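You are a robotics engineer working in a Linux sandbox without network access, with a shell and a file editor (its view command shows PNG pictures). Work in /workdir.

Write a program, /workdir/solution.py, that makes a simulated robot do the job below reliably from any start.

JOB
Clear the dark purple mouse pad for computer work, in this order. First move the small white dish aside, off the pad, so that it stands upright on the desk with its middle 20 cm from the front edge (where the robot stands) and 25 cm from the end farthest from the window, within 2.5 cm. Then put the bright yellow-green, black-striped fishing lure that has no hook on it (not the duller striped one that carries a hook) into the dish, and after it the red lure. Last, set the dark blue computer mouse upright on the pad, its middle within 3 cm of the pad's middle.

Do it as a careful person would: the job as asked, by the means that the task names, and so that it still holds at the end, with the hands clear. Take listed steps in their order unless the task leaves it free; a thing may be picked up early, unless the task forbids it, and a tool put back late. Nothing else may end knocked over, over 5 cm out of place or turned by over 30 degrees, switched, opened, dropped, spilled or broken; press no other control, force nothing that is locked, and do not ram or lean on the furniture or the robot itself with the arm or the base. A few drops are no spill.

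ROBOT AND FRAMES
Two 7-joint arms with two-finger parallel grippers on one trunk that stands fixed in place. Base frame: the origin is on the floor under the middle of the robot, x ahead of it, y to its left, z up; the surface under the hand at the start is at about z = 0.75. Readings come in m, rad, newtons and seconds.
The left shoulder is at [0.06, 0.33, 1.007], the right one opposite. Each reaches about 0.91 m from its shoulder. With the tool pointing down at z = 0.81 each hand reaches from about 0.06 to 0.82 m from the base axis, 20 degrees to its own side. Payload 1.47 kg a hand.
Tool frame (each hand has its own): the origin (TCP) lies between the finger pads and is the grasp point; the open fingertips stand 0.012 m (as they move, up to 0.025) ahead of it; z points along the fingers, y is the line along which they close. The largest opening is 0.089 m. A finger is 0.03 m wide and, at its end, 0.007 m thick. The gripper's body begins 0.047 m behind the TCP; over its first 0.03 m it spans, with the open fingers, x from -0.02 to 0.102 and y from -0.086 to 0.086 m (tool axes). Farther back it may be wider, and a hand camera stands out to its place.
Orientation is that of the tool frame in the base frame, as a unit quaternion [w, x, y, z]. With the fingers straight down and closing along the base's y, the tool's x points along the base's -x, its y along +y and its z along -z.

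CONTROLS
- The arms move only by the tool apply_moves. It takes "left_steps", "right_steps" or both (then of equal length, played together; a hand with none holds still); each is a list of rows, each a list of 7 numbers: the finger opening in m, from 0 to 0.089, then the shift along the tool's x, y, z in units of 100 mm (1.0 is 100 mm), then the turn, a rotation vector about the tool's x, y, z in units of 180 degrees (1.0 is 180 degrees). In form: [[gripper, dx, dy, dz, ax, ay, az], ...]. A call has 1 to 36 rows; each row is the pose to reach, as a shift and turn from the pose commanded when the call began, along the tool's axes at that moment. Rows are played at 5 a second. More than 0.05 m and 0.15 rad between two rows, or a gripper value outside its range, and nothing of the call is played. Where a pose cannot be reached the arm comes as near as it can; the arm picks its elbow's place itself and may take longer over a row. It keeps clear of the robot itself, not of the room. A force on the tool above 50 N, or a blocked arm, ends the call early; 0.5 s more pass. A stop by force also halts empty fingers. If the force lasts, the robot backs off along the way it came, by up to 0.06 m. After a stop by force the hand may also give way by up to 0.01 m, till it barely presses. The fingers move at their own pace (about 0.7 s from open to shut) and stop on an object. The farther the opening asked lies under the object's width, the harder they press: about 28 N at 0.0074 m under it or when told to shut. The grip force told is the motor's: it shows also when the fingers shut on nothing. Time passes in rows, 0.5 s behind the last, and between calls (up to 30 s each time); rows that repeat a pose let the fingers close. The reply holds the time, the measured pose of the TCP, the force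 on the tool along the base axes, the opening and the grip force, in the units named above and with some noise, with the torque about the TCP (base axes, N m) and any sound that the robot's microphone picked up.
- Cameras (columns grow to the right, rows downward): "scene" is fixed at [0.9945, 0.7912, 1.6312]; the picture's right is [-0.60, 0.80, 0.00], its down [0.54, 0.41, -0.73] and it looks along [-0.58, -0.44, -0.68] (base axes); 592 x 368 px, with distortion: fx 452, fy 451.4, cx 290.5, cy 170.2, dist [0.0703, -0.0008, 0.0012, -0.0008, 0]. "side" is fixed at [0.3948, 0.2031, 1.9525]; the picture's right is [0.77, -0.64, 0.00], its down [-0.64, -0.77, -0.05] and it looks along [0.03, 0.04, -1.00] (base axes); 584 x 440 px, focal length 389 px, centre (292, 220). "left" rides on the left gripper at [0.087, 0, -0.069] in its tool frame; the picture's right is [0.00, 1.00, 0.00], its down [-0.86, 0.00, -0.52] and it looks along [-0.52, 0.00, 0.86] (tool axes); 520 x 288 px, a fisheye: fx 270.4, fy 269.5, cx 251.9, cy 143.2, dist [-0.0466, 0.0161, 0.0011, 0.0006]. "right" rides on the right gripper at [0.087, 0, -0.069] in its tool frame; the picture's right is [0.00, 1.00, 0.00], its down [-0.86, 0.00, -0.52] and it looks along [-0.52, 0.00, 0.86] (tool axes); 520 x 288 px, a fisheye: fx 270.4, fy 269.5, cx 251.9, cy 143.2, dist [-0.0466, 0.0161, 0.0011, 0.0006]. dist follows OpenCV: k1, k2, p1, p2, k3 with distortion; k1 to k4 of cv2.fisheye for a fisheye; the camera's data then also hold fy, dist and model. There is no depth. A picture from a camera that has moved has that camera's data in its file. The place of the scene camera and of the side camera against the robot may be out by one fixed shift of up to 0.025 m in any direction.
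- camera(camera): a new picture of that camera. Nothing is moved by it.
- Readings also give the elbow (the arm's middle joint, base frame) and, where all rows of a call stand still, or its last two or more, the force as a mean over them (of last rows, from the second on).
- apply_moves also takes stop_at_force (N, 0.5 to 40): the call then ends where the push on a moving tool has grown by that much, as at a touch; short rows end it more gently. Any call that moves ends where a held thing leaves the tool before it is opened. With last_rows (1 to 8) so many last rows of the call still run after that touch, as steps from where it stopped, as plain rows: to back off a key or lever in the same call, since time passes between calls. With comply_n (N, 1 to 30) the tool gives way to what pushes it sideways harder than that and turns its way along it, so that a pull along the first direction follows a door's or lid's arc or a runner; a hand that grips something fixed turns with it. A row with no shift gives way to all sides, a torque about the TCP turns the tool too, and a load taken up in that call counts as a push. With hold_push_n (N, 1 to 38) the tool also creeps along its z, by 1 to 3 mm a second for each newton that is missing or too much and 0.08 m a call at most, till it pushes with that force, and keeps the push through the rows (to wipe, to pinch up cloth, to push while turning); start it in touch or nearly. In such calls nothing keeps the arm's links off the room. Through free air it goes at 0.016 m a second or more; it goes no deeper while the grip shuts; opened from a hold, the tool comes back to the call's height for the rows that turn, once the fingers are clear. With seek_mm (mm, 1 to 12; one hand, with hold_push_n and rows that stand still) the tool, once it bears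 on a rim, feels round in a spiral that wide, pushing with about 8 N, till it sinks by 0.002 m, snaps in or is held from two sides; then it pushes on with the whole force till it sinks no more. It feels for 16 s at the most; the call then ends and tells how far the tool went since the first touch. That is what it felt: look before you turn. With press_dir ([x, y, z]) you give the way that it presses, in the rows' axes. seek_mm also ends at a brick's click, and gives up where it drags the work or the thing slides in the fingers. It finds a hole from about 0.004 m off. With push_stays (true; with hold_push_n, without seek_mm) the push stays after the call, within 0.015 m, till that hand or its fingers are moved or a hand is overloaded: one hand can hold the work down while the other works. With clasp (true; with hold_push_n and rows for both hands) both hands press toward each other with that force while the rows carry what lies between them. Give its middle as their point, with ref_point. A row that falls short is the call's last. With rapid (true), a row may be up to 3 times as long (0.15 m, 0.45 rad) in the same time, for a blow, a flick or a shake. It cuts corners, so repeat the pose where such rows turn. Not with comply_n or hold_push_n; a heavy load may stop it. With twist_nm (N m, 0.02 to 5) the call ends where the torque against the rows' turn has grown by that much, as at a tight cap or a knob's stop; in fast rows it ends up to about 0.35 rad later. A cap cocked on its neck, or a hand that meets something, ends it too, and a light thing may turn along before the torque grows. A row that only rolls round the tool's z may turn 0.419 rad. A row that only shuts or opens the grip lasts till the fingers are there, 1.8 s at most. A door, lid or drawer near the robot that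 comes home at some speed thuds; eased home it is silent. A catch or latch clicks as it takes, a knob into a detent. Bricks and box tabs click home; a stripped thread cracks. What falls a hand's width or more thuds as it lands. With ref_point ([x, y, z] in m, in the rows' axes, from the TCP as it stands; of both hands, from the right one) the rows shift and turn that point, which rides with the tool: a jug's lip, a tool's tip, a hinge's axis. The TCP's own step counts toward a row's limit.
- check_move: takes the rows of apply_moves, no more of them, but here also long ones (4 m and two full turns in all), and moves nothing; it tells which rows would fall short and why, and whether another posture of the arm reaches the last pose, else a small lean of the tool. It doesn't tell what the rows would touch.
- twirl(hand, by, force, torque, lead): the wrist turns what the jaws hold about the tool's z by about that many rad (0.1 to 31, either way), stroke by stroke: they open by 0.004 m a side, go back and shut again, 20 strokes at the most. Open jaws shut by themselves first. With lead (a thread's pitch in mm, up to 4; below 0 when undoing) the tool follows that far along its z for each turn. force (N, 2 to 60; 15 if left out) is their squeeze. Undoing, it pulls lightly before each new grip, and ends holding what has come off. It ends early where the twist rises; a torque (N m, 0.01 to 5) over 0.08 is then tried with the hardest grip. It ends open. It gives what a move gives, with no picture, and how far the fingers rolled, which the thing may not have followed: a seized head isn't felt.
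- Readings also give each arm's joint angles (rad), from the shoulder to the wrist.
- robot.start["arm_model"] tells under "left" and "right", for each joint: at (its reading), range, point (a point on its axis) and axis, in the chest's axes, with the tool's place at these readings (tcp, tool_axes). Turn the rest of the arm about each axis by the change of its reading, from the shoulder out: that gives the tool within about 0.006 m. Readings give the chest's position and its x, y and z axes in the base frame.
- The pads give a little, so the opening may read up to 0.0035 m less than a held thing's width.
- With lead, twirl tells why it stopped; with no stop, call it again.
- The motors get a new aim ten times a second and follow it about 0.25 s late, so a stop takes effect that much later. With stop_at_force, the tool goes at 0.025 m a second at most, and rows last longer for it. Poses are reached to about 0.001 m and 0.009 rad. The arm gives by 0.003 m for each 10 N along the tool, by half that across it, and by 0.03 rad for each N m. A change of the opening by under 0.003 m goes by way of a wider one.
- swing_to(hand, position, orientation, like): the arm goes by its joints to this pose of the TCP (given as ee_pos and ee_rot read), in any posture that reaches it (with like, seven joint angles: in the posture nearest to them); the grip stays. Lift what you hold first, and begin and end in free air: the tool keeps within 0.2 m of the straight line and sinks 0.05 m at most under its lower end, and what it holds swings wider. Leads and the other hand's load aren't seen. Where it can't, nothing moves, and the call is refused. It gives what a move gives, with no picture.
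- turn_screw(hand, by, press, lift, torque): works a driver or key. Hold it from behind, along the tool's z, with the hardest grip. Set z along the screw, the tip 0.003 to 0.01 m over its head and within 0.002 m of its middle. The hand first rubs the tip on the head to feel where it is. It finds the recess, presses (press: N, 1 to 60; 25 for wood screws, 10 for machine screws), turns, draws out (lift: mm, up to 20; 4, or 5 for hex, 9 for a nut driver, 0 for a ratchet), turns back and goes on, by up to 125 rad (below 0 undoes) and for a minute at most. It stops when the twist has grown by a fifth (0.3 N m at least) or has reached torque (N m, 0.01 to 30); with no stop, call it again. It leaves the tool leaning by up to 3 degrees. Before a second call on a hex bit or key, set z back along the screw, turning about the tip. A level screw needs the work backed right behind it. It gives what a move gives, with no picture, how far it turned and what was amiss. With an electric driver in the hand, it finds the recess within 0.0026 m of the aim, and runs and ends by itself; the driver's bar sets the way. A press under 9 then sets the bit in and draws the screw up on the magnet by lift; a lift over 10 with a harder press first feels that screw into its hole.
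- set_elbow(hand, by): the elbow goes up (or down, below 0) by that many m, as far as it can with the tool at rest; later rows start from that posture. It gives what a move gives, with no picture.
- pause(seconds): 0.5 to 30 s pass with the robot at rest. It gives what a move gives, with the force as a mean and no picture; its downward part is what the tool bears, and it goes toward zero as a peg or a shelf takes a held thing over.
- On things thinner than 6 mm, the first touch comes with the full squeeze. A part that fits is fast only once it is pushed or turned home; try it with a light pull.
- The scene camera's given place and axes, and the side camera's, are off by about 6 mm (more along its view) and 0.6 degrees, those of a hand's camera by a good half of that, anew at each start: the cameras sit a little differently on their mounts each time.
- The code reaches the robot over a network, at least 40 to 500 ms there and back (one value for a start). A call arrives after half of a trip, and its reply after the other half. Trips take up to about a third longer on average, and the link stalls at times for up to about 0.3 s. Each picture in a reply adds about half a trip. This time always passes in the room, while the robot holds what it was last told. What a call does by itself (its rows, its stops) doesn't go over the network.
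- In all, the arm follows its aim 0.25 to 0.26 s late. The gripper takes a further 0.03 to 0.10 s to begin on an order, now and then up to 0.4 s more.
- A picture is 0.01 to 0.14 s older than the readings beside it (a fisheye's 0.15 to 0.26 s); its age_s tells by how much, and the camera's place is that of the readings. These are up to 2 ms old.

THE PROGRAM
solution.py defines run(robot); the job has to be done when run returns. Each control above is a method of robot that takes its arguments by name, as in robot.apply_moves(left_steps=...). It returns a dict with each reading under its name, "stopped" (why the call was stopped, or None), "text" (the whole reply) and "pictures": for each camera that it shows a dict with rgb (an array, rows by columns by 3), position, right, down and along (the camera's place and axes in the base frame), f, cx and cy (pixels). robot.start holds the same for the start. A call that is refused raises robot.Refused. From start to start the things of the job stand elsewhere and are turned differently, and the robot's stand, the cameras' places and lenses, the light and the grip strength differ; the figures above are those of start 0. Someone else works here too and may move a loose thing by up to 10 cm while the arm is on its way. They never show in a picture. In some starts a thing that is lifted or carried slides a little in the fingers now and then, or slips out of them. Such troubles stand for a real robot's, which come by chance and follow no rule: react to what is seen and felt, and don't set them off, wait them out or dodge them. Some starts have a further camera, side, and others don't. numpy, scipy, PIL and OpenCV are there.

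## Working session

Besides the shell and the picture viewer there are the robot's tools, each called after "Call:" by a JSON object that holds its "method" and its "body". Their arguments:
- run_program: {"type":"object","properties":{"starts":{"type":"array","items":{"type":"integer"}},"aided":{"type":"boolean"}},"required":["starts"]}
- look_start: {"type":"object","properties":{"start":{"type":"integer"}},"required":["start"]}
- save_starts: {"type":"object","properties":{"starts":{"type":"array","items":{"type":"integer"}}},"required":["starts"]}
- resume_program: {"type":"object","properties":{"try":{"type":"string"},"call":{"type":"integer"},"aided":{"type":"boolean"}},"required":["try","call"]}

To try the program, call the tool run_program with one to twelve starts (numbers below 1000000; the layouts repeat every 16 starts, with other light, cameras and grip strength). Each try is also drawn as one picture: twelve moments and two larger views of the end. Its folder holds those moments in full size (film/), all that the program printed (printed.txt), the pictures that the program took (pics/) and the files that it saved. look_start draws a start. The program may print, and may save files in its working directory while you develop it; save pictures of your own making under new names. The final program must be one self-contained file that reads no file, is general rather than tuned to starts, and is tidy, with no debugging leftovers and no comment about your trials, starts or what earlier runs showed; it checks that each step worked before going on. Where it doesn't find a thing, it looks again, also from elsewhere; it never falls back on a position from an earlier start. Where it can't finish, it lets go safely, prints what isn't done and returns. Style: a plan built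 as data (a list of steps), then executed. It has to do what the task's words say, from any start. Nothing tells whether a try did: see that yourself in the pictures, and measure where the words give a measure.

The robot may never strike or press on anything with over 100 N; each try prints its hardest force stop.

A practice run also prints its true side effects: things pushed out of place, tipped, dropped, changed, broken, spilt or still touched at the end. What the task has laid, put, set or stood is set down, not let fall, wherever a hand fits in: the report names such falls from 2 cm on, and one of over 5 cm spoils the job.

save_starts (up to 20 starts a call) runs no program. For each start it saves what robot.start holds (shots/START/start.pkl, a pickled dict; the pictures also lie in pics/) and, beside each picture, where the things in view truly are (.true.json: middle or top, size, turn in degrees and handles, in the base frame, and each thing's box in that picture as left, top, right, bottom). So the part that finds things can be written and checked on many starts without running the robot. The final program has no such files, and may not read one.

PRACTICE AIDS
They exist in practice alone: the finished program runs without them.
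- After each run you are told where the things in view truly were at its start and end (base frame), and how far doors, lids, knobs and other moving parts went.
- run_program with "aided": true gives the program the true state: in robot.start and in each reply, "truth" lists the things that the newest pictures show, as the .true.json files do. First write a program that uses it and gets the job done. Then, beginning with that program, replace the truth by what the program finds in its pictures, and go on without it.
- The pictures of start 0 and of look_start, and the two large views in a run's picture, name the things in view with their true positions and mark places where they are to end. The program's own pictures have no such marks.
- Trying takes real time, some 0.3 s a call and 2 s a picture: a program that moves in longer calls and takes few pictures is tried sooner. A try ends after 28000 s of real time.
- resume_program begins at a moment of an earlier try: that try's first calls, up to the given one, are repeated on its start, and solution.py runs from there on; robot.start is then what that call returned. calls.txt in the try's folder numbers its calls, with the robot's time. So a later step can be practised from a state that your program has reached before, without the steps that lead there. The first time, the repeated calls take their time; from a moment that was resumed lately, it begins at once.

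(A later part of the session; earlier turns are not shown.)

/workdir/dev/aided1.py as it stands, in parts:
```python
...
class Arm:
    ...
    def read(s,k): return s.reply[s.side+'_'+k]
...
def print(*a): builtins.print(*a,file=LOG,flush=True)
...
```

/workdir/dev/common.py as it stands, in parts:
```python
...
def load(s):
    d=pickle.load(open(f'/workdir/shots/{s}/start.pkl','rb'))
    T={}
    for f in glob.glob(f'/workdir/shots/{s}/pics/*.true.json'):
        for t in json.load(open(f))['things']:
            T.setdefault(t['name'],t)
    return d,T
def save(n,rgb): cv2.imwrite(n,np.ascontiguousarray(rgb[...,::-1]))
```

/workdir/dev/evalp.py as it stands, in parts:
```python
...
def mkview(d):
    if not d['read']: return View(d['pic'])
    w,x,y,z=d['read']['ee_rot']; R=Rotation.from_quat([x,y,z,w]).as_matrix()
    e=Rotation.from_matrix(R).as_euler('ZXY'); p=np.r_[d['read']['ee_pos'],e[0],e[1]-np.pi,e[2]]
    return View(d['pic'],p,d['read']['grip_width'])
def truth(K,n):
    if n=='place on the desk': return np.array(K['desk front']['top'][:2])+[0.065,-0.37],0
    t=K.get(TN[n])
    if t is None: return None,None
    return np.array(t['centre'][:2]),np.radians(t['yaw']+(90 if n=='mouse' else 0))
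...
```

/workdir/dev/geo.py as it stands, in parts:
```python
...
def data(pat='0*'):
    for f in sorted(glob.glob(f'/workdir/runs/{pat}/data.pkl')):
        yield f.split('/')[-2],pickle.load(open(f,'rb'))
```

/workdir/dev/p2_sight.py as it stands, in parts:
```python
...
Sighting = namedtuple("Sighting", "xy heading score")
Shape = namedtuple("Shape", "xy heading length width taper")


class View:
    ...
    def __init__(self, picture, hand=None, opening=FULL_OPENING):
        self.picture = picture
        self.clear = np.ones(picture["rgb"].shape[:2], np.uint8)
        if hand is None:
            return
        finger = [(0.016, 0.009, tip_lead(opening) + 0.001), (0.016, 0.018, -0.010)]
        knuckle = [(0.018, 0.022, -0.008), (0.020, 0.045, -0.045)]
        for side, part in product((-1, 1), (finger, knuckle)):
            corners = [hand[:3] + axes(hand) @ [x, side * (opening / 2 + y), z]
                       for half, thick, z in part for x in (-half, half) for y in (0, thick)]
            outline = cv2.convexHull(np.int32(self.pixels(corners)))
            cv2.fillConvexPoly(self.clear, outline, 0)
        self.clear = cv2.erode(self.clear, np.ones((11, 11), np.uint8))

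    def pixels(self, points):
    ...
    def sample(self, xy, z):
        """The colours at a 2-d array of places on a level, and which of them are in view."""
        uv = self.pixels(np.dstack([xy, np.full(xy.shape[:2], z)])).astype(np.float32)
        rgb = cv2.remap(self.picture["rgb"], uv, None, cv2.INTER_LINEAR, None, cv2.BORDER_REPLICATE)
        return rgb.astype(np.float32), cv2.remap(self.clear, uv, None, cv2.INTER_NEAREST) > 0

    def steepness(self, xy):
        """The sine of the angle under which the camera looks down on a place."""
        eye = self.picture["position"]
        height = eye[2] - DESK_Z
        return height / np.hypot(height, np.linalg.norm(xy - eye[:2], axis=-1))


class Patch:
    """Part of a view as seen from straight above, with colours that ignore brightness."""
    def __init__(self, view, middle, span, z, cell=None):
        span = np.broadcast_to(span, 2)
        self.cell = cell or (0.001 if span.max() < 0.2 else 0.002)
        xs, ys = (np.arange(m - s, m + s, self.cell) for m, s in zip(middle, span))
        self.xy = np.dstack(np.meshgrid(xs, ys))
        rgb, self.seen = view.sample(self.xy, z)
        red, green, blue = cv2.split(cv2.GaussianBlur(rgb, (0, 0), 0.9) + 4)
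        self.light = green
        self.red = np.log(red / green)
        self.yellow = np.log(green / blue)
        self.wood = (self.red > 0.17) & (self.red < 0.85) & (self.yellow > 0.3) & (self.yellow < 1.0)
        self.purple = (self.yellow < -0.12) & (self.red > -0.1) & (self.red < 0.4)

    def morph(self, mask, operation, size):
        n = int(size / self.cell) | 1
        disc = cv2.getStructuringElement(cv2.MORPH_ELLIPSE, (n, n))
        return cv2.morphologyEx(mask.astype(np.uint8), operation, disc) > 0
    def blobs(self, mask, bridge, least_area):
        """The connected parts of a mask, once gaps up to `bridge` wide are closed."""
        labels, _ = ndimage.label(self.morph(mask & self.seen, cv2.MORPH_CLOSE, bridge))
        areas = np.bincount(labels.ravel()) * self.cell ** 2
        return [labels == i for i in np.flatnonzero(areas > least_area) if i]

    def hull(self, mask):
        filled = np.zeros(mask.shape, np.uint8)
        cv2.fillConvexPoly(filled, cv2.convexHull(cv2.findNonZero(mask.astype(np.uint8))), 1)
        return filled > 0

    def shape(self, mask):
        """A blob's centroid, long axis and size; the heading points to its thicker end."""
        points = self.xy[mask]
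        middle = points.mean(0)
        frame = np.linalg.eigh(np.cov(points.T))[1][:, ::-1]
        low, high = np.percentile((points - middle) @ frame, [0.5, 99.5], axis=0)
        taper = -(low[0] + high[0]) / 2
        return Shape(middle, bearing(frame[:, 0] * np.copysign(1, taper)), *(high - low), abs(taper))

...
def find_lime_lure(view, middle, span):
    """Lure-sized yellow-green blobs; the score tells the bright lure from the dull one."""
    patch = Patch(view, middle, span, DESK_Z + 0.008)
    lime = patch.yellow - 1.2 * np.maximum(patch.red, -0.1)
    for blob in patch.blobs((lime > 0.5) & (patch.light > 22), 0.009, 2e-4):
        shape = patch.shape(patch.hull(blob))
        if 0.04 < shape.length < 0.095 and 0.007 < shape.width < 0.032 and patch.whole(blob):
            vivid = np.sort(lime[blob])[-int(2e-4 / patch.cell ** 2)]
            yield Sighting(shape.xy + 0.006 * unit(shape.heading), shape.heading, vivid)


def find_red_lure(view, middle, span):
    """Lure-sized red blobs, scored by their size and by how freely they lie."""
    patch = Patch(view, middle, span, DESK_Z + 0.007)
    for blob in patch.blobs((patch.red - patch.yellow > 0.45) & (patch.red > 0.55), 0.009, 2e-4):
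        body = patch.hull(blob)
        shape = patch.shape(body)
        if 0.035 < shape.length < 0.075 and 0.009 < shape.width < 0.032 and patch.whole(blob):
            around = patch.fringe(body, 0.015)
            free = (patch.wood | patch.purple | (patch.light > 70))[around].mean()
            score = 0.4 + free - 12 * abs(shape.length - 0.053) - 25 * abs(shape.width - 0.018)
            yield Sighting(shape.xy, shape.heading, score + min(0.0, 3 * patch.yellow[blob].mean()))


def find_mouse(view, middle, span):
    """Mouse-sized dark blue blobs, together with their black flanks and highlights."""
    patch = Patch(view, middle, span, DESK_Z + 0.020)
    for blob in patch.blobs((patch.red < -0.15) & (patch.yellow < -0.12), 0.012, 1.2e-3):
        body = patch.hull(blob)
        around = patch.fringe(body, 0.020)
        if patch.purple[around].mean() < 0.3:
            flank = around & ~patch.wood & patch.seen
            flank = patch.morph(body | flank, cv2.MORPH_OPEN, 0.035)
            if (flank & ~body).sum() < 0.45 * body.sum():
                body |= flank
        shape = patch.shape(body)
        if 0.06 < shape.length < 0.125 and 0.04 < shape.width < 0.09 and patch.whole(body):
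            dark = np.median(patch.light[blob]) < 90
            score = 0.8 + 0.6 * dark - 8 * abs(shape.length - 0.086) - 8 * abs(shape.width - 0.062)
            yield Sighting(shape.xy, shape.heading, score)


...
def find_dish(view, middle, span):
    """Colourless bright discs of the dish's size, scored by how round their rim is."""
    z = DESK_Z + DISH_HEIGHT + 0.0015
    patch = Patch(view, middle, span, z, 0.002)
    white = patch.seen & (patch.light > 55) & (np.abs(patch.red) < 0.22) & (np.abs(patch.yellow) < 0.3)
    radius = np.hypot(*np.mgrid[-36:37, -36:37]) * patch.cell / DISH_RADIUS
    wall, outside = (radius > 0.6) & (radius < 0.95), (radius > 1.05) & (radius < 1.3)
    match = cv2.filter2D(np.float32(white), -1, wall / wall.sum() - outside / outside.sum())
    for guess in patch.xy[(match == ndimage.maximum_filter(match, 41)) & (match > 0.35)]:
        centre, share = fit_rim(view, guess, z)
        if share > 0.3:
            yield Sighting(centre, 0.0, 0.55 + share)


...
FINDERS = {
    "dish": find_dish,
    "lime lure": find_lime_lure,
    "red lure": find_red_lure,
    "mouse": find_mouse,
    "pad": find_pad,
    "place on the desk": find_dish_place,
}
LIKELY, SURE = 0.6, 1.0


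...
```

```bash
cd /workdir && cat dev/evalp.py dev/geo.py dev/common.py dev/mont.py dev/showdata.py; ls runs/007_start16 runs/007_start16/film | head -40; cat runs/007_start16/log.txt | head -60
```

```text
import sys; sys.path.insert(0,'/workdir/dev')
import collections,time
from geo import data
from common import load,save,os
exec(open('/workdir/dev/p1_base.py').read()+open('/workdir/dev/p2_sight.py').read())
TN={'dish':'trinket dish','lime lure':'lime lure','red lure':'red lure','mouse':'computer mouse','pad':'mouse pad'}
def mkview(d):
    if not d['read']: return View(d['pic'])
    w,x,y,z=d['read']['ee_rot']; R=Rotation.from_quat([x,y,z,w]).as_matrix()
    e=Rotation.from_matrix(R).as_euler('ZXY'); p=np.r_[d['read']['ee_pos'],e[0],e[1]-np.pi,e[2]]
    return View(d['pic'],p,d['read']['grip_width'])
def truth(K,n):
    if n=='place on the desk': return np.array(K['desk front']['top'][:2])+[0.065,-0.37],0
    t=K.get(TN[n])
    if t is None: return None,None
    return np.array(t['centre'][:2]),np.radians(t['yaw']+(90 if n=='mouse' else 0))
def report(S):
    for k in sorted(S):
        a=np.array([x for x in S[k] if x is not None]).reshape(-1,4); 
        if len(a): print(k,len(a),'/',len(S[k]),'along %.1f+-%.1f across %.1f+-%.1f max %.1f ang max %.0f score'%(a[:,0].mean(),a[:,0].std(),a[:,1].mean(),a[:,1].std(),np.hypot(a[:,0],a[:,1]).max(),np.abs(a[:,2]).max()),np.percentile(a[:,3],[0,50]).round(2))
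        else: print(k,0,'/',len(S[k]))
def err(s,c,h,n):
    if n in('dish','pad','place on the desk'): return (*((s.xy-c)*1000),0,s.score)
    e=(s.xy-c)*1000; return (e@unit(h),e@unit(h+np.pi/2),np.degrees(wrap(s.heading-h,2*np.pi if n=='lime lure' else np.pi)),s.score)
if __name__=='__main__':
    S=collections.defaultdict(list); FP=collections.defaultdict(list); t0=time.time()
    for name,D in data(sys.argv[1] if len(sys.argv)>1 else '00[67]*'):
        for i,d in enumerate(D):
            v=mkview(d); tag=d['tag']
            if tag in('near','far','scene'):
                for n in FINDERS:
                    c,h=truth(d['known'],n); L=sightings(v,n); hit=[s for s in L if distance(s.xy,c)<0.05]
                    S[n,tag+' '+d['cam'][0]].append(err(hit[0],c,h,n) if hit else None)
                    FP[n]+=[(round(float(s.score),2),name[-2:],i,s.xy.round(2).tolist()) for s in L if distance(s.xy,c)>=0.05]
            else:
                ns=[n for n in TN if tag.startswith(n) and 'held' not in tag]
                if 'lure held' in tag or 'lure placed' in tag: ns.append('dish')
                if 'red lure placed' in tag: ns.append('lime lure')
                if 'mouse held' in tag or 'mouse placed' in tag: ns.append('pad')
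                if name.endswith('23') and ('held' in tag or 'placed' in tag): continue
                for n in ns:
                    c,h=truth(d['known'],n); L=sightings(v,n,c+0.01,0.17); hit=[s for s in L if distance(s.xy,c)<0.05]
                    S[n,tag].append(err(hit[0],c,h,n) if hit else None)
    report(S); print(time.time()-t0)
    for n in FP: print('FP',n,len(FP[n]),sorted(FP[n])[::-1][:5])
import numpy as np, cv2, pickle, glob
def project(pic,pts):
    d=np.asarray(pts,float)-pic['position']
    x,y,z=d@pic['right'],d@pic['down'],d@pic['along']
    r=np.maximum(np.hypot(x,y),1e-9); k=pic.get('dist',np.zeros(5))
    if pic.get('model')=='fisheye':
        t=np.arctan2(r,z); s=t*(1+k[0]*t**2+k[1]*t**4+k[2]*t**6+k[3]*t**8)/r
    else:
        z=np.maximum(z,1e-3); q=np.minimum((r/z)**2,2); s=(1+k[0]*q+k[1]*q*q)/z
    return np.stack([pic['cx']+pic['f']*s*x,pic['cy']+pic.get('fy',pic['f'])*s*y],-1)
def ortho(pic,lo,hi,z,res):
    X,Y=np.meshgrid(np.arange(lo[0],hi[0],res),np.arange(lo[1],hi[1],res))
    uv=project(pic,np.stack([X,Y,X*0+z],-1)).astype(np.float32)
    return cv2.remap(pic['rgb'],uv[...,0],uv[...,1],cv2.INTER_LINEAR)
def data(pat='0*'):
    for f in sorted(glob.glob(f'/workdir/runs/{pat}/data.pkl')):
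        yield f.split('/')[-2],pickle.load(open(f,'rb'))
import pickle, json, glob, numpy as np, cv2, os
def load(s):
    d=pickle.load(open(f'/workdir/shots/{s}/start.pkl','rb'))
    T={}
    for f in glob.glob(f'/workdir/shots/{s}/pics/*.true.json'):
        for t in json.load(open(f))['things']:
            T.setdefault(t['name'],t)
    return d,T
def save(n,rgb): cv2.imwrite(n,np.ascontiguousarray(rgb[...,::-1]))
import sys,cv2,numpy as np,os
out=sys.argv[1]; cols=int(sys.argv[2]); W=int(sys.argv[3]); fs=sys.argv[4:]
ims=[]
for f in fs:
    im=cv2.imread(f); H=int(W*0.6)
    s=min(W/im.shape[1],H/im.shape[0]); im=cv2.resize(im,None,fx=s,fy=s,interpolation=cv2.INTER_CUBIC if s>1 else cv2.INTER_AREA)
    c=np.zeros((H,W,3),np.uint8); c[:im.shape[0],:im.shape[1]]=im[:H,:W]
    cv2.putText(c,os.path.basename(f)[:-4],(4,14),0,0.5,(0,255,255),1); ims.append(c)
while len(ims)%cols: ims.append(ims[0]*0)
cv2.imwrite(out,np.vstack([np.hstack(ims[i:i+cols]) for i in range(0,len(ims),cols)]))
import sys,pickle,cv2,numpy as np,glob
run=glob.glob(f'/workdir/runs/{sys.argv[1]}*')[0]; pats=sys.argv[2].split(','); cols=int(sys.argv[3]) if len(sys.argv)>3 else 4
ims=[]
for i,d in enumerate(pickle.load(open(run+'/data.pkl','rb'))):
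    if any(p in d['tag'] or p==str(i) for p in pats):
        im=cv2.resize(d['pic']['rgb'],(480,266),interpolation=cv2.INTER_AREA)[...,::-1].copy()
        cv2.putText(im,f"{i} {d['cam']} {d['tag']}",(4,14),0,0.5,(0,255,255),1); ims.append(im)
while len(ims)%cols: ims.append(ims[0]*0)
cv2.imwrite('/workdir/dev/a.png',np.vstack([np.hstack(ims[i:i+cols]) for i in range(0,len(ims),cols)]))
runs/007_start16:
calls.txt
data.pkl
film
film.png
log.txt
pics
printed.txt
solution.py

runs/007_start16/film:
00_0s.png
01_13s.png
02_19s.png
03_41s.png
04_55s.png
05_67s.png
06_80s.png
07_92s.png
08_104s.png
09_126s.png
10_141s.png
11_151s.png
   swing [ 0.0001  0.0005  0.      0.004   0.     -0.002 ] [-0.248, -0.431, -0.009, 2.218, -0.005, 1.356, -0.251] None
   swing [ 0.0002 -0.0001 -0.0001  0.      0.002   0.002 ] [-0.223, -0.435, -0.031, 2.222, -0.01, 1.353, -0.25] None
   swing [-0.0002 -0.0001  0.0002  0.002   0.006   0.002 ] [-0.234, -0.436, -0.017, 2.224, -0.012, 1.353, -0.244] None
   swing [-0.0001 -0.0005 -0.0007 -0.004   0.002   0.006 ] [-0.234, -0.436, -0.023, 2.227, -0.007, 1.347, -0.251] None
reach True 0.5246301368489272 0.21622686393509824
   pre [0.709, 0.156, 0.765] -90.0 0 w 0.0257 z 0.8075 j [ 0.8  0.8 -0.2  1.8  0.2 -0.4  1.6]
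   in [0.71, 0.156, 0.765] -90.0 0 w 0.0257 z 0.7844 j [ 0.8  0.9 -0.2  1.7  0.2 -0.3  1.6]
   shut [0.71, 0.156, 0.766] -90.0 2 w 0.0133 z 0.7844 j [ 0.8  0.9 -0.2  1.7  0.2 -0.3  1.6]
   up [0.71, 0.156, 0.799] -90.0 3 w 0.0133 z 0.8192 j [ 0.8  0.9 -0.2  1.7  0.2 -0.3  1.6]
   over [0.4, -0.05, 0.797] -52.0 3 w 0.0133 z 0.8172 j [ 0.   0.4 -0.   2.8 -1.2 -0.9  1.6]
   down [0.401, -0.05, 0.764] -52.0 2 w 0.0133 z 0.7835 j [ 0.   0.5 -0.   2.8 -1.1 -0.9  1.4]
   out [0.4, -0.052, 0.762] -53.0 0 w 0.0213 z 0.8106 j [-0.   0.4 -0.1  2.8 -1.3 -0.9  1.5]
   swing [ 0.0001  0.0002  0.0001 -0.002  -0.006  -0.002 ] [-0.248, -0.433, -0.007, 2.22, -0.009, 1.354, -0.25] None
lime lure right
   touch [0.236, 0.257, 0.756] 89.0 1 w 0.0422 z 0.7738 j [ 0.7  0.9  0.7  1.6 -0.6  1.   0.1]
   shut [0.235, 0.257, 0.756] 89.0 1 w 0.0231 z 0.7759 j [ 0.7  0.9  0.7  1.6 -0.6  1.   0.1]
   up [0.235, 0.257, 0.797] 89.0 1 w 0.0231 z 0.8162 j [ 0.7  0.8  0.7  1.6 -0.6  1.   0.1]
   over [0.392, -0.045, 0.796] 39.0 2 w 0.0231 z 0.8161 j [ 0.   0.2  0.7  2.3 -0.2  0.7  0.2]
   down [0.393, -0.045, 0.772] 39.0 2 w 0.0231 z 0.7911 j [ 0.   0.3  0.7  2.4 -0.3  0.6  0.2]
   open [0.393, -0.045, 0.768] 39.0 47 w 0.0314 z 0.7911 j [ 0.   0.3  0.7  2.4 -0.3  0.6  0.2]
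   out [0.393, -0.045, 0.768] 39.0 47 w 0.0314 z 0.8311 j [-0.   0.1  0.7  2.3 -0.1  0.7  0.1]
   dish [0.4, -0.052, 0.762]
   swing [-0.0002 -0.0002  0.     -0.002  -0.002   0.002 ] [-0.257, -0.435, -0.002, 2.222, -0.002, 1.353, -0.255] None
red lure right
   touch [0.664, -0.153, 0.756] 10.0 0 w 0.0424 z 0.7739 j [ 0.1  0.8  0.2  1.5 -0.2  0.9  0.2]
   shut [0.664, -0.153, 0.756] 11.0 1 w 0.0308 z 0.776 j [ 0.1  0.8  0.2  1.5 -0.2  0.9  0.2]
   up [0.664, -0.152, 0.796] 11.0 1 w 0.0308 z 0.8165 j [ 0.1  0.7  0.2  1.5 -0.2  1.   0.2]
   over [0.413, -0.068, 0.797] 40.0 1 w 0.0308 z 0.8168 j [ 0.2  0.2  0.4  2.3 -0.1  0.7  0. ]
   down [0.414, -0.068, 0.774] 40.0 1 w 0.0308 z 0.7943 j [ 0.2  0.2  0.4  2.3 -0.2  0.6  0.1]
   open [0.413, -0.068, 0.764] 41.0 12 w 0.0383 z 0.7947 j [ 0.2  0.2  0.4  2.3 -0.1  0.6  0.1]
   out [0.413, -0.068, 0.764] 41.0 11 w 0.0383 z 0.8345 j [ 0.2  0.1  0.4  2.3 -0.1  0.7  0. ]
   dish [0.4, -0.052, 0.762]
   swing [ 0.0009  0.0008 -0.0005 -0.002  -0.002  -0.004 ] [-0.234, -0.429, -0.016, 2.218, -0.009, 1.354, -0.246] None
   in [0.402, 0.227, 0.769] 29.0 3 w 0.0887 z 0.7805 j [ 0.8 -0.  -0.5  2.8  0.8  0.3 -1.6]
   shut [0.402, 0.227, 0.769] 29.0 3 w 0.0617 z 0.7804 j [ 0.8 -0.  -0.5  2.8  0.8  0.3 -1.6]
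   up [0.403, 0.227, 0.808] 29.0 3 w 0.0617 z 0.8193 j [ 0.6 -0.2 -0.4  2.8  0.4  0.4 -1.2]
0.5211856921793023 True
   over [0.709, 0.157, 0.807] 75.0 3 w 0.0617 z 0.8193 j [ 0.7  0.7 -0.5  1.7  0.6  0.6 -0.4]
   down [0.71, 0.157, 0.771] 75.0 3 w 0.0617 z 0.7833 j [ 0.7  0.8 -0.5  1.6  0.6  0.5 -0.4]
   out [0.71, 0.157, 0.771] 75.0 3 w 0.0848 z 0.851 j [ 0.7  0.6 -0.6  1.7  0.5  0.6 -0.3]
   swing [-0.0004  0.0003  0.0002  0.      0.002   0.004 ] [-0.23, -0.438, -0.023, 2.225, -0.01, 1.349, -0.25] None
[-0.0002 -0.0001 -0.      0.0012  0.0007 -0.0004] [0.0005 0.0004 0.0004 0.0025 0.0027 0.0023]
```

View /workdir/start0/pics/000_side.png

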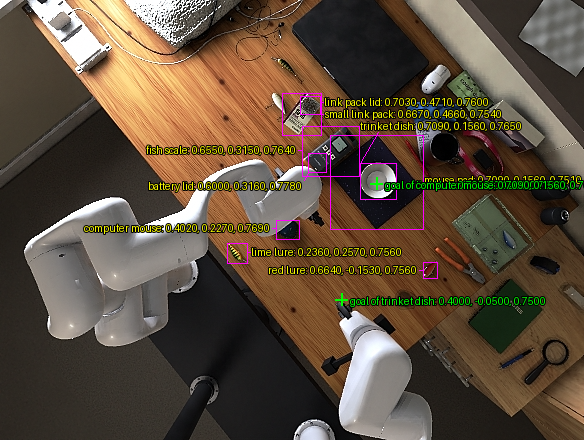

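View /workdir/start0/pics/000_scene.png

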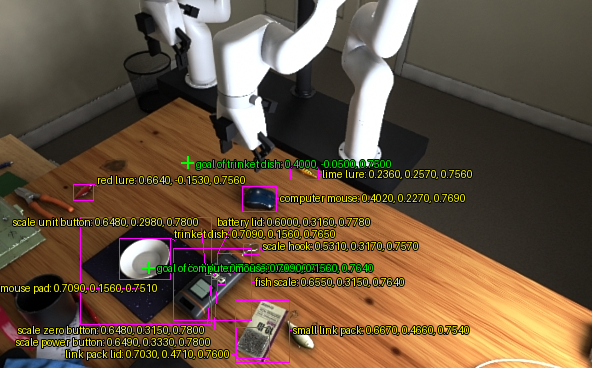

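```bash
cd /workdir && python3 - <<'E'
import sys; sys.path.insert(0,'dev')
from common import *
import collections
for s in range(16):
    d,T=load(s)
    for k in range(100,140):
        if k%16==s:
            for n,t in load(k)[1].items(): T.setdefault(n,t)
    f=lambda n: ('%s %.3f %.3f %4.0f'%(n[:5],*T[n].get('centre',T[n].get('top'))[:2],T[n].get('yaw',0)) if n in T else n[:5]+' -')
    print(s,' | '.join(f(n) for n in ['trinket dish','lime lure','red lure','computer mouse','desk front']))
print(sorted(T))
for s in (0,1,2,3):
  for k in [s]+[k for k in range(100,140) if k%16==s]:
    d,T=load(k); print(k,[ (n,T[n]['centre'][:2]) for n in ('trinket dish','lime lure') if n in T], d['left_ee_pos'],d['right_ee_pos'],list(d['pictures']))
E
```

```text
0 trink 0.709 0.156  -90 | lime  0.236 0.257   89 | red l 0.664 -0.153   10 | compu 0.402 0.227   29 | desk  0.335 0.320  -90
1 trink 0.710 0.055  -90 | lime  0.436 0.326  -79 | red l 0.596 -0.331   32 | compu 0.320 0.076  122 | desk  0.335 0.220  -90
2 trink 0.710 0.105  -90 | lime  0.231 0.193 -135 | red l 0.599 -0.093 -128 | compu 0.350 0.097 -100 | desk  0.335 0.270  -90
3 trink 0.710 0.155  -90 | lime  0.262 0.102 -176 | red l 0.542 -0.127   16 | compu 0.420 0.300  106 | desk  0.335 0.320  -90
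4 trink 0.709 0.056  -90 | lime  0.240 0.044   11 | red l 0.533 -0.211  131 | compu 0.453 0.083  -57 | desk  0.335 0.220  -90
5 trink 0.710 0.155  -90 | lime  0.309 0.326  128 | red l 0.534 -0.118   86 | compu 0.412 0.360  106 | desk  0.335 0.320  -90
6 trink 0.710 0.055  -90 | lime  0.260 0.082  -62 | red l 0.686 -0.123   93 | compu 0.268 -0.050  -78 | desk  0.335 0.220  -90
7 trink 0.710 0.105  -90 | lime  0.254 0.266  -40 | red l 0.502 -0.064  -90 | compu 0.331 0.070   17 | desk  0.335 0.270  -90
8 trink 0.710 0.105  -90 | lime  0.424 0.188  158 | red l 0.594 -0.246  109 | compu 0.349 0.065  153 | desk  0.335 0.270  -90
9 trink 0.710 0.105  -90 | lime  0.336 0.371  -49 | red l 0.553 -0.184   28 | compu 0.250 0.118  116 | desk  0.335 0.270  -90
10 trink 0.709 0.106  -90 | lime  0.259 0.272  -50 | red l 0.663 -0.121 -152 | compu 0.311 0.145 -166 | desk  0.335 0.270  -90
11 trink 0.760 0.105  -90 | lime  0.287 0.348   79 | red l 0.579 -0.108  148 | compu 0.455 0.197   83 | desk  0.385 0.270  -90
12 trink 0.760 0.105  -90 | lime  0.355 0.246   18 | red l 0.641 -0.080  -22 | compu 0.359 0.108  130 | desk  0.385 0.270  -90
13 trink 0.710 0.105  -90 | lime  0.388 0.480  143 | red l 0.715 -0.078 -177 | compu 0.340 0.080   61 | desk  0.335 0.270  -90
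14 trink 0.760 0.055  -90 | lime  0.342 0.409  174 | red l 0.598 -0.211 -138 | compu 0.377 0.036   58 | desk  0.385 0.220  -90
15 trink 0.709 0.106  -90 | lime  0.309 0.213  -80 | red l 0.610 -0.070  -24 | compu 0.404 0.111  -21 | desk  0.335 0.270  -90
['battery lid', 'computer mouse', 'desk front', 'fish scale', 'lime lure', 'link pack lid', 'mouse pad', 'pliers', 'red lure', 'scale hook', 'scale power button', 'scale unit button', 'scale zero button', 'scroll wheel', 'shad lure', 'small link pack', 'tackle box catch', 'treble hook', 'trinket dish']
0 [('trinket dish', [0.709, 0.156]), ('lime lure', [0.236, 0.257])] [0.4733, 0.2523, 0.9756] [0.3872, -0.0599, 1.0669] ['scene', 'right', 'left', 'side']
112 [('trinket dish', [0.71, 0.155]), ('lime lure', [0.236, 0.257])] [0.4796, 0.2974, 0.9852] [0.5141, -0.1245, 0.9648] ['scene', 'right', 'left', 'side']
128 [('trinket dish', [0.71, 0.155]), ('lime lure', [0.236, 0.257])] [0.4481, 0.3448, 1.0556] [0.4391, -0.1461, 0.9882] ['scene', 'right', 'left', 'side']
1 [('trinket dish', [0.71, 0.055]), ('lime lure', [0.436, 0.326])] [0.4169, 0.201, 1.045] [0.4166, -0.2013, 1.0327] ['scene', 'right', 'left', 'side']
113 [('trinket dish', [0.71, 0.055]), ('lime lure', [0.436, 0.326])] [0.4851, 0.223, 0.9674] [0.4148, -0.205, 1.0487] ['scene', 'right', 'left', 'side']
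129 [('trinket dish', [0.71, 0.055]), ('lime lure', [0.436, 0.326])] [0.4306, 0.1691, 1.0552] [0.4377, -0.1511, 1.0659] ['scene', 'right', 'left', 'side']
2 [('trinket dish', [0.71, 0.105]), ('lime lure', [0.231, 0.193])] [0.5643, 0.3555, 1.041] [0.375, -0.1122, 1.071] ['scene', 'right', 'left', 'side']
114 [('trinket dish', [0.71, 0.105]), ('lime lure', [0.231, 0.193])] [0.4137, 0.2077, 1.027] [0.435, -0.1579, 1.0326] ['scene', 'right', 'left', 'side']
130 [('trinket dish', [0.709, 0.106]), ('lime lure', [0.231, 0.193])] [0.5858, 0.3011, 0.9749] [0.4511, -0.1035, 1.0085] ['scene', 'right', 'left', 'side']
3 [('trinket dish', [0.71, 0.155]), ('lime lure', [0.262, 0.102])] [0.3796, 0.2649, 1.073] [0.4386, -0.1475, 1.0079] ['scene', 'right', 'left', 'side']
115 [('trinket dish', [0.71, 0.155]), ('lime lure', [0.262, 0.102])] [0.3696, 0.2786, 1.0734] [0.4395, -0.1451, 0.9866] ['scene', 'right', 'left', 'side']
131 [('trinket dish', [0.709, 0.156]), ('lime lure', [0.262, 0.102])] [0.3931, 0.2444, 1.0588] [0.4513, -0.1025, 0.994] ['scene', 'right', 'left', 'side']
```

```bash
cd /workdir && python3 - <<'E'
import sys; sys.path.insert(0,'dev')
from evalp import *
ims=[]
for name,D in data('007*'):
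    vs=[mkview(d) for d in D if d['tag'] in('near','far')]
    xs=np.arange(1.05,0.1,-0.0025); ys=np.arange(0.75,-0.5,-0.0025)
    xy=np.dstack(np.meshgrid(xs,ys,indexing='ij'))
    best=np.zeros(xy.shape[:2]); out=np.zeros((*xy.shape[:2],3),np.uint8)
    for v in vs:
        rgb,seen=v.sample(xy,0.755); q=v.steepness(xy)*seen; m=q>best; out[m]=rgb[m]; best[m]=q[m]
    ims.append(out)
save('dev/a.png',np.vstack([np.hstack(ims[i:i+3]) for i in (0,3)]))
E
```

```text
(no output)
```

View /workdir/dev/a.png

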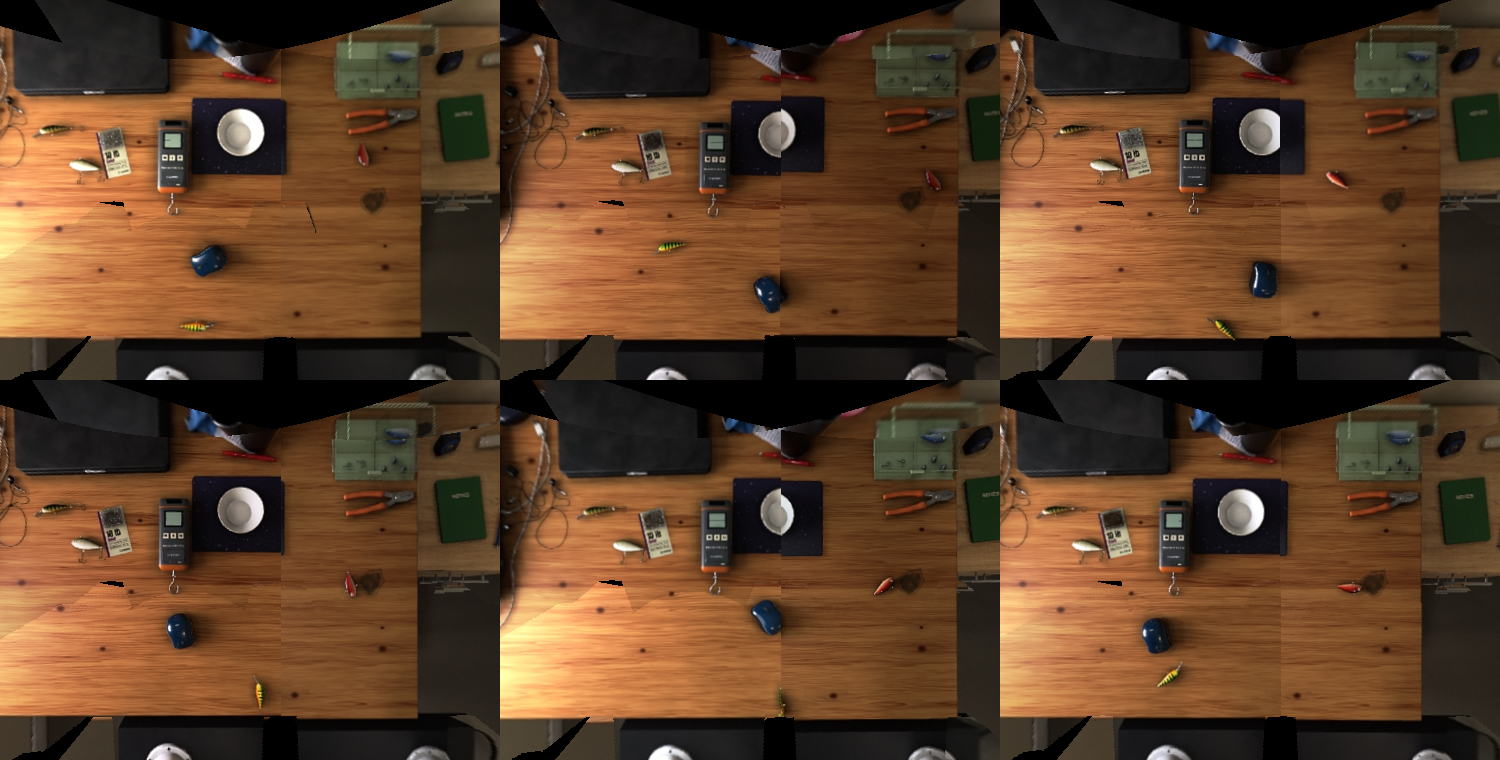

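```bash
cd /workdir && cat > dev/p1_base.py <<'E'
"""Clear the mouse pad: dish aside, both lures into the dish, the mouse onto the pad.

Lengths are in metres and angles in radians, in the robot's base frame.  A hand pose is the
array (x, y, z, yaw, roll, pitch): yaw is the heading of the hand's camera side, roll leans
the fingers along their closing line, and pitch leans them toward the camera side.
"""
from collections import namedtuple
from itertools import product

import cv2
import numpy as np
from scipy import ndimage
from scipy.spatial.transform import Rotation

DISH, LIME_LURE, RED_LURE, MOUSE = "dish", "yellow-green lure", "red lure", "mouse"
PAD, PLACE, ASIDE = "pad", "place on the desk", "free spot"

# A step is done once the thing is seen within `aim` of its goal, and stays so within `limit`.
Step = namedtuple("Step", "thing goal aim limit")
PLAN = [
    Step(DISH, PLACE, aim=0.011, limit=0.020),
    Step(LIME_LURE, DISH, aim=0.036, limit=0.042),
    Step(RED_LURE, DISH, aim=0.036, limit=0.042),
    Step(MOUSE, PAD, aim=0.016, limit=0.024),
]
MOST_ATTEMPTS = 16

# The jaws come on at `opening`, read within `held` on the thing, and let go by `slack`.
Thing = namedtuple("Thing", "length width opening held slack")
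THINGS = {
    DISH: Thing(0.110, 0.110, opening=0.026, held=(0.005, 0.020), slack=0.009),
    LIME_LURE: Thing(0.090, 0.024, opening=0.044, held=(0.008, 0.036), slack=0.008),
    RED_LURE: Thing(0.065, 0.031, opening=0.050, held=(0.008, 0.042), slack=0.008),
    MOUSE: Thing(0.087, 0.063, opening=0.089, held=(0.052, 0.075), slack=0.022),
}
LURES = (LIME_LURE, RED_LURE)

DESK_Z = 0.75
FROM_FRONT, FROM_END = 0.20, 0.25
DISH_RADIUS, DISH_HEIGHT = 0.055, 0.024
PAD_SIDES, PAD_HEIGHT = (0.19, 0.23), 0.003
WORK_MIDDLE, WORK_SPAN = np.array([0.52, 0.05]), np.array([0.40, 0.62])
FULL_OPENING = 0.089


class Setback(Exception):
    """An action did not work out, and the step has to begin anew."""


# ---------------------------------------------------------------- geometry

def wrap(angle, period=2 * np.pi):
    return (angle + period / 2) % period - period / 2


def unit(angle):
    return np.stack([np.cos(angle), np.sin(angle)], -1)


def bearing(vector):
    return np.arctan2(vector[1], vector[0])


def distance(a, b):
    return float(np.linalg.norm(np.subtract(a[:2], b[:2])))


def pose(xy, z, yaw, roll=0.0, pitch=0.0):
    return np.array([xy[0], xy[1], z, yaw, roll, pitch], float)


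def axes(p):
    """The tool's axes at a pose, as the columns of a matrix."""
    return Rotation.from_euler("ZXY", [p[3], np.pi + p[4], p[5]]).as_matrix()


def raised(p, height):
    return p + [0, 0, height, 0, 0, 0]


def backed(p, length):
    """The pose drawn back along the fingers."""
    return p - np.r_[axes(p)[:, 2] * length, 0, 0, 0]


def tip_lead(opening):
    """How far the fingertips stand ahead of the TCP: they swing forward as they shut."""
    return np.sqrt(0.055 ** 2 - (opening / 2 - 0.009) ** 2) - 0.030


def tips_at(xy, lowest, opening, yaw, roll=0.0, pitch=0.0):
    """The pose with the fingertips either side of xy and their lowest corner at a height."""
    p = pose(xy, lowest, yaw, roll, pitch)
    corner = np.abs(axes(p)[2, :2]) @ [0.015, opening / 2 + 0.007]
    return backed(raised(p, corner), tip_lead(opening))


def finger_parts(opening):
    """The corners of each finger and of each knuckle, in the tool's frame."""
    finger = [(0.016, 0.009, tip_lead(opening) + 0.001), (0.016, 0.018, -0.010)]
    knuckle = [(0.018, 0.022, -0.008), (0.020, 0.045, -0.045)]
    return np.array([[(x, side * (opening / 2 + y), z)
                      for half, thick, z in part for x in (-half, half) for y in (0, thick)]
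                     for side, part in product((-1, 1), (finger, knuckle))])


E
python3 - <<'E'
s=open('/workdir/dev/p2_sight.py').read()
a=s.index("        finger = [(0.016"); b=s.index("            cv2.fillConvexPoly(self.clear")
s=s[:a]+'''        for corners in finger_parts(opening):
            outline = cv2.convexHull(np.int32(self.pixels(hand[:3] + corners @ axes(hand).T)))
'''+s[b:]
s=s.replace('''        self.purple = (self.yellow < -0.12) & (self.red > -0.1) & (self.red < 0.4)
''','''        self.purple = (self.yellow < -0.12) & (self.red > -0.1) & (self.red < 0.4)
        self.vivid = self.yellow - 1.2 * np.maximum(self.red, -0.1)
        self.paint = {LIME_LURE: (self.vivid > 0.5) & (self.light > 22),
                      RED_LURE: (self.red - self.yellow > 0.45) & (self.red > 0.55)}
''')
s=s.replace('''    lime = patch.yellow - 1.2 * np.maximum(patch.red, -0.1)
    for blob in patch.blobs((lime > 0.5) & (patch.light > 22), 0.009, 2e-4):''','''    for blob in patch.blobs(patch.paint[LIME_LURE], 0.009, 2e-4):''')
s=s.replace("vivid = np.sort(lime[blob])","vivid = np.sort(patch.vivid[blob])").replace("shape.xy + 0.006 * unit","shape.xy + 0.003 * unit")
s=s.replace("patch.blobs((patch.red - patch.yellow > 0.45) & (patch.red > 0.55), 0.009, 2e-4)","patch.blobs(patch.paint[RED_LURE], 0.009, 2e-4)")
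s=s.replace('''def find_mouse(''','''def find_in_dish(view, lure, middle):
    """A lure in the dish, known by its colour alone, since it may be tilted or half hidden."""
    patch = Patch(view, middle, 0.10, DESK_Z + 0.016)
    for blob in sorted(patch.blobs(patch.paint[lure], 0.012, 1.5e-4), key=np.sum, reverse=True):
        shape = patch.shape(patch.hull(blob))
        if distance(shape.xy, middle) < DISH_RADIUS:
            yield Sighting(shape.xy, shape.heading, SURE)


def find_mouse(''')
s=s.replace('''    match = cv2.filter2D(np.float32(white), -1, wall / wall.sum() - outside / outside.sum())
    for guess in patch.xy[(match == ndimage.maximum_filter(match, 41)) & (match > 0.35)]:''','''    match = cv2.filter2D(np.float32(white), -1, wall / wall.sum() - outside / outside.sum())
    on_desk = cv2.filter2D(np.float32(patch.wood | patch.purple), -1, outside / outside.sum()) > 0.3
    for guess in patch.xy[(match == ndimage.maximum_filter(match, 41)) & (match > 0.35) & on_desk]:''')
s=s.replace('''    "dish": find_dish,
    "lime lure": find_lime_lure,
    "red lure": find_red_lure,
    "mouse": find_mouse,
    "pad": find_pad,
    "place on the desk": find_dish_place,
}
LIKELY, SURE = 0.6, 1.0
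''','''    DISH: find_dish,
    LIME_LURE: find_lime_lure,
    RED_LURE: find_red_lure,
    MOUSE: find_mouse,
    PAD: find_pad,
    PLACE: find_dish_place,
}
''')
s=s.replace('''Shape = namedtuple("Shape", "xy heading length width taper")
''','''Shape = namedtuple("Shape", "xy heading length width")
LIKELY, SURE = 0.6, 1.0
''').replace("*(high - low), abs(taper))","*(high - low))")
open('/workdir/dev/p2_sight.py','w').write(s)
s=open('/workdir/dev/evalp.py').read()
s=s.replace("TN={'dish':'trinket dish','lime lure':'lime lure'","LIME_LURE='lime lure'\nFINDERS={('lime lure' if 'yellow' in k else k):v for k,v in FINDERS.items()}\nTN={'dish':'trinket dish','lime lure':'lime lure'").replace("np.radians(t['yaw']+(90 if n=='mouse' else 0))","np.radians(t['yaw']+(90 if n=='mouse' else 180 if n=='lime lure' else 0))")
s=s.replace("                    S[n,tag].append(","                    if 'lure' in n and 'placed' in tag: hit=list(find_in_dish(v,n,truth(d['known'],'dish')[0]))\n                    S[n,tag].append(")
open('/workdir/dev/evalp.py','w').write(s)
E
python3 dev/evalp.py
```

```text
('dish', 'dish hover') 9 / 9 along 1.1+-2.7 across 1.5+-3.4 max 8.9 ang max 0 score [1.4  1.42]
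('dish', 'dish placed') 8 / 8 along 0.9+-2.3 across 0.6+-2.2 max 4.4 ang max 0 score [1.27 1.55]
('dish', 'dish pre') 9 / 9 along 1.3+-2.8 across 2.6+-4.3 max 10.7 ang max 0 score [1.23 1.31]
('dish', 'dish top') 9 / 9 along 1.0+-2.4 across 1.0+-2.4 max 5.7 ang max 0 score [1.55 1.55]
('dish', 'far l') 9 / 9 along 2.0+-3.4 across -0.8+-1.7 max 8.3 ang max 0 score [1.55 1.55]
('dish', 'far r') 9 / 9 along 0.2+-3.0 across 1.3+-3.9 max 8.6 ang max 0 score [1.52 1.55]
('dish', 'lime lure held') 8 / 8 along 1.0+-2.0 across 1.6+-1.9 max 5.1 ang max 0 score [1.19 1.22]
('dish', 'lime lure placed') 8 / 8 along 0.7+-1.9 across 1.3+-1.8 max 4.5 ang max 0 score [1.55 1.55]
('dish', 'near l') 0 / 9
('dish', 'near r') 0 / 9
('dish', 'red lure held') 8 / 8 along 1.0+-2.7 across -0.4+-2.3 max 5.7 ang max 0 score [1.15 1.18]
('dish', 'red lure placed') 8 / 8 along 1.5+-2.3 across 0.4+-1.7 max 4.7 ang max 0 score [1.55 1.55]
('dish', 'scene s') 8 / 9 along 1.8+-11.5 across 3.4+-10.0 max 27.9 ang max 0 score [1.51 1.55]
('lime lure', 'far l') 1 / 9 along 1.7+-0.0 across -2.3+-0.0 max 2.8 ang max 0 score [1.36 1.36]
('lime lure', 'far r') 1 / 9 along -9.1+-0.0 across -10.6+-0.0 max 14.0 ang max 1 score [1.07 1.07]
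('lime lure', 'lime lure hover') 9 / 9 along -0.1+-2.5 across -1.7+-2.0 max 5.2 ang max 1 score [1.45 1.51]
('lime lure', 'lime lure placed') 8 / 8 along -2.8+-2.8 across -1.6+-2.7 max 8.8 ang max 2 score [1. 1.]
('lime lure', 'lime lure pre') 9 / 9 along -0.0+-2.6 across -1.8+-1.8 max 5.3 ang max 2 score [1.43 1.5 ]
('lime lure', 'lime lure top') 9 / 9 along -0.5+-2.6 across -1.3+-2.3 max 6.0 ang max 4 score [1.31 1.46]
('lime lure', 'near l') 9 / 9 along 0.5+-3.7 across -1.7+-2.3 max 7.6 ang max 5 score [1.17 1.31]
('lime lure', 'near r') 6 / 9 along 1.4+-6.3 across -3.8+-5.1 max 18.3 ang max 10 score [0.72 1.22]
('lime lure', 'red lure placed') 8 / 8 along -2.8+-2.7 across -2.1+-3.1 max 8.5 ang max 2 score [1. 1.]
('lime lure', 'scene s') 9 / 9 along -7.2+-10.3 across -4.8+-14.5 max 36.8 ang max 171 score [0.91 1.23]
('mouse', 'far l') 3 / 9 along -2.2+-5.3 across 1.2+-0.5 max 8.3 ang max 4 score [1.35 1.36]
('mouse', 'far r') 0 / 9
('mouse', 'mouse hover') 9 / 9 along 1.0+-3.4 across -0.5+-1.4 max 6.4 ang max 2 score [1.32 1.33]
('mouse', 'mouse placed') 8 / 8 along 2.8+-4.2 across -1.5+-2.6 max 10.3 ang max 6 score [1.28 1.32]
('mouse', 'mouse pre') 7 / 9 along -0.4+-3.6 across -0.8+-1.2 max 7.0 ang max 24 score [1.22 1.31]
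('mouse', 'mouse top') 9 / 9 along 0.5+-3.1 across -0.4+-1.6 max 6.4 ang max 3 score [1.32 1.33]
('mouse', 'near l') 9 / 9 along 2.1+-5.2 across -0.5+-2.2 max 9.6 ang max 11 score [1.26 1.36]
('mouse', 'near r') 5 / 9 along -0.1+-6.0 across 2.9+-2.4 max 9.9 ang max 15 score [1.14 1.16]
('mouse', 'scene s') 8 / 9 along 4.5+-12.0 across -5.1+-13.2 max 39.6 ang max 28 score [1.08 1.22]
('pad', 'far l') 9 / 9 along 1.1+-3.8 across 0.2+-1.7 max 8.0 ang max 0 score [1.2  1.24]
('pad', 'far r') 9 / 9 along -0.7+-3.2 across -0.9+-4.3 max 9.1 ang max 0 score [1.08 1.2 ]
('pad', 'mouse held') 7 / 8 along 7.3+-3.9 across 0.4+-1.6 max 13.0 ang max 0 score [0.86 1.09]
('pad', 'mouse placed') 8 / 8 along 0.6+-2.6 across 0.3+-1.8 max 6.3 ang max 0 score [1.24 1.28]
('pad', 'near l') 0 / 9
('pad', 'near r') 0 / 9
('pad', 'pad top') 9 / 9 along 0.2+-2.7 across -0.0+-1.6 max 6.1 ang max 0 score [1.24 1.28]
('pad', 'scene s') 9 / 9 along 2.8+-11.0 across 3.7+-10.1 max 30.2 ang max 0 score [1.04 1.24]
('place on the desk', 'far l') 0 / 9
('place on the desk', 'far r') 0 / 9
('place on the desk', 'near l') 9 / 9 along 0.6+-3.9 across -2.0+-5.9 max 13.1 ang max 0 score [0.95 0.98]
('place on the desk', 'near r') 9 / 9 along 1.7+-3.5 across 1.3+-4.5 max 10.3 ang max 0 score [1.27 1.28]
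('place on the desk', 'scene s') 9 / 9 along 0.4+-16.6 across 0.5+-13.8 max 43.7 ang max 0 score [0.91 1.14]
('red lure', 'far l') 7 / 9 along -2.2+-3.4 across 1.6+-3.9 max 8.2 ang max 4 score [1.09 1.18]
('red lure', 'far r') 9 / 9 along -0.8+-2.7 across 2.6+-2.3 max 6.5 ang max 3 score [1.11 1.18]
('red lure', 'near l') 4 / 9 along -4.1+-6.2 across 1.4+-1.1 max 13.4 ang max 2 score [0.98 1.23]
('red lure', 'near r') 1 / 9 along -1.9+-0.0 across -0.5+-0.0 max 1.9 ang max 1 score [1.13 1.13]
('red lure', 'red lure hover') 9 / 9 along -3.2+-3.0 across 1.6+-1.8 max 8.4 ang max 2 score [1.27 1.31]
('red lure', 'red lure placed') 8 / 8 along -4.7+-1.9 across 2.9+-2.2 max 8.9 ang max 1 score [1. 1.]
('red lure', 'red lure pre') 9 / 9 along -3.0+-3.5 across 1.4+-1.7 max 8.6 ang max 3 score [1.27 1.31]
('red lure', 'red lure top') 9 / 9 along -2.9+-2.5 across 1.1+-2.3 max 8.3 ang max 2 score [1.27 1.29]
('red lure', 'scene s') 8 / 9 along -8.7+-13.7 across 2.2+-8.4 max 38.4 ang max 5 score [1.   1.11]
32.93113040924072
FP dish 15 [(0.93, '16', 4, [0.67, 0.44]), (0.91, '23', 4, [0.66, 0.28]), (0.91, '19', 4, [0.67, 0.46]), (0.9, '21', 4, [0.7, 0.45]), (0.9, '20', 4, [0.7, 0.34])]
FP lime lure 7 [(0.7, '23', 1, [0.72, 0.56]), (0.69, '22', 4, [0.72, 0.51]), (0.66, '11', 1, [0.77, 0.56]), (0.64, '20', 4, [0.73, 0.52]), (0.64, '17', 1, [0.72, 0.52])]
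FP red lure 6 [(1.05, '16', 3, [0.85, 0.14]), (1.02, '19', 3, [0.85, 0.15]), (1.02, '16', 3, [0.85, 0.08]), (0.99, '19', 4, [0.84, 0.16]), (0.87, '21', 4, [0.87, 0.1])]
FP mouse 0 []
FP pad 0 []
FP place on the desk 0 []
```

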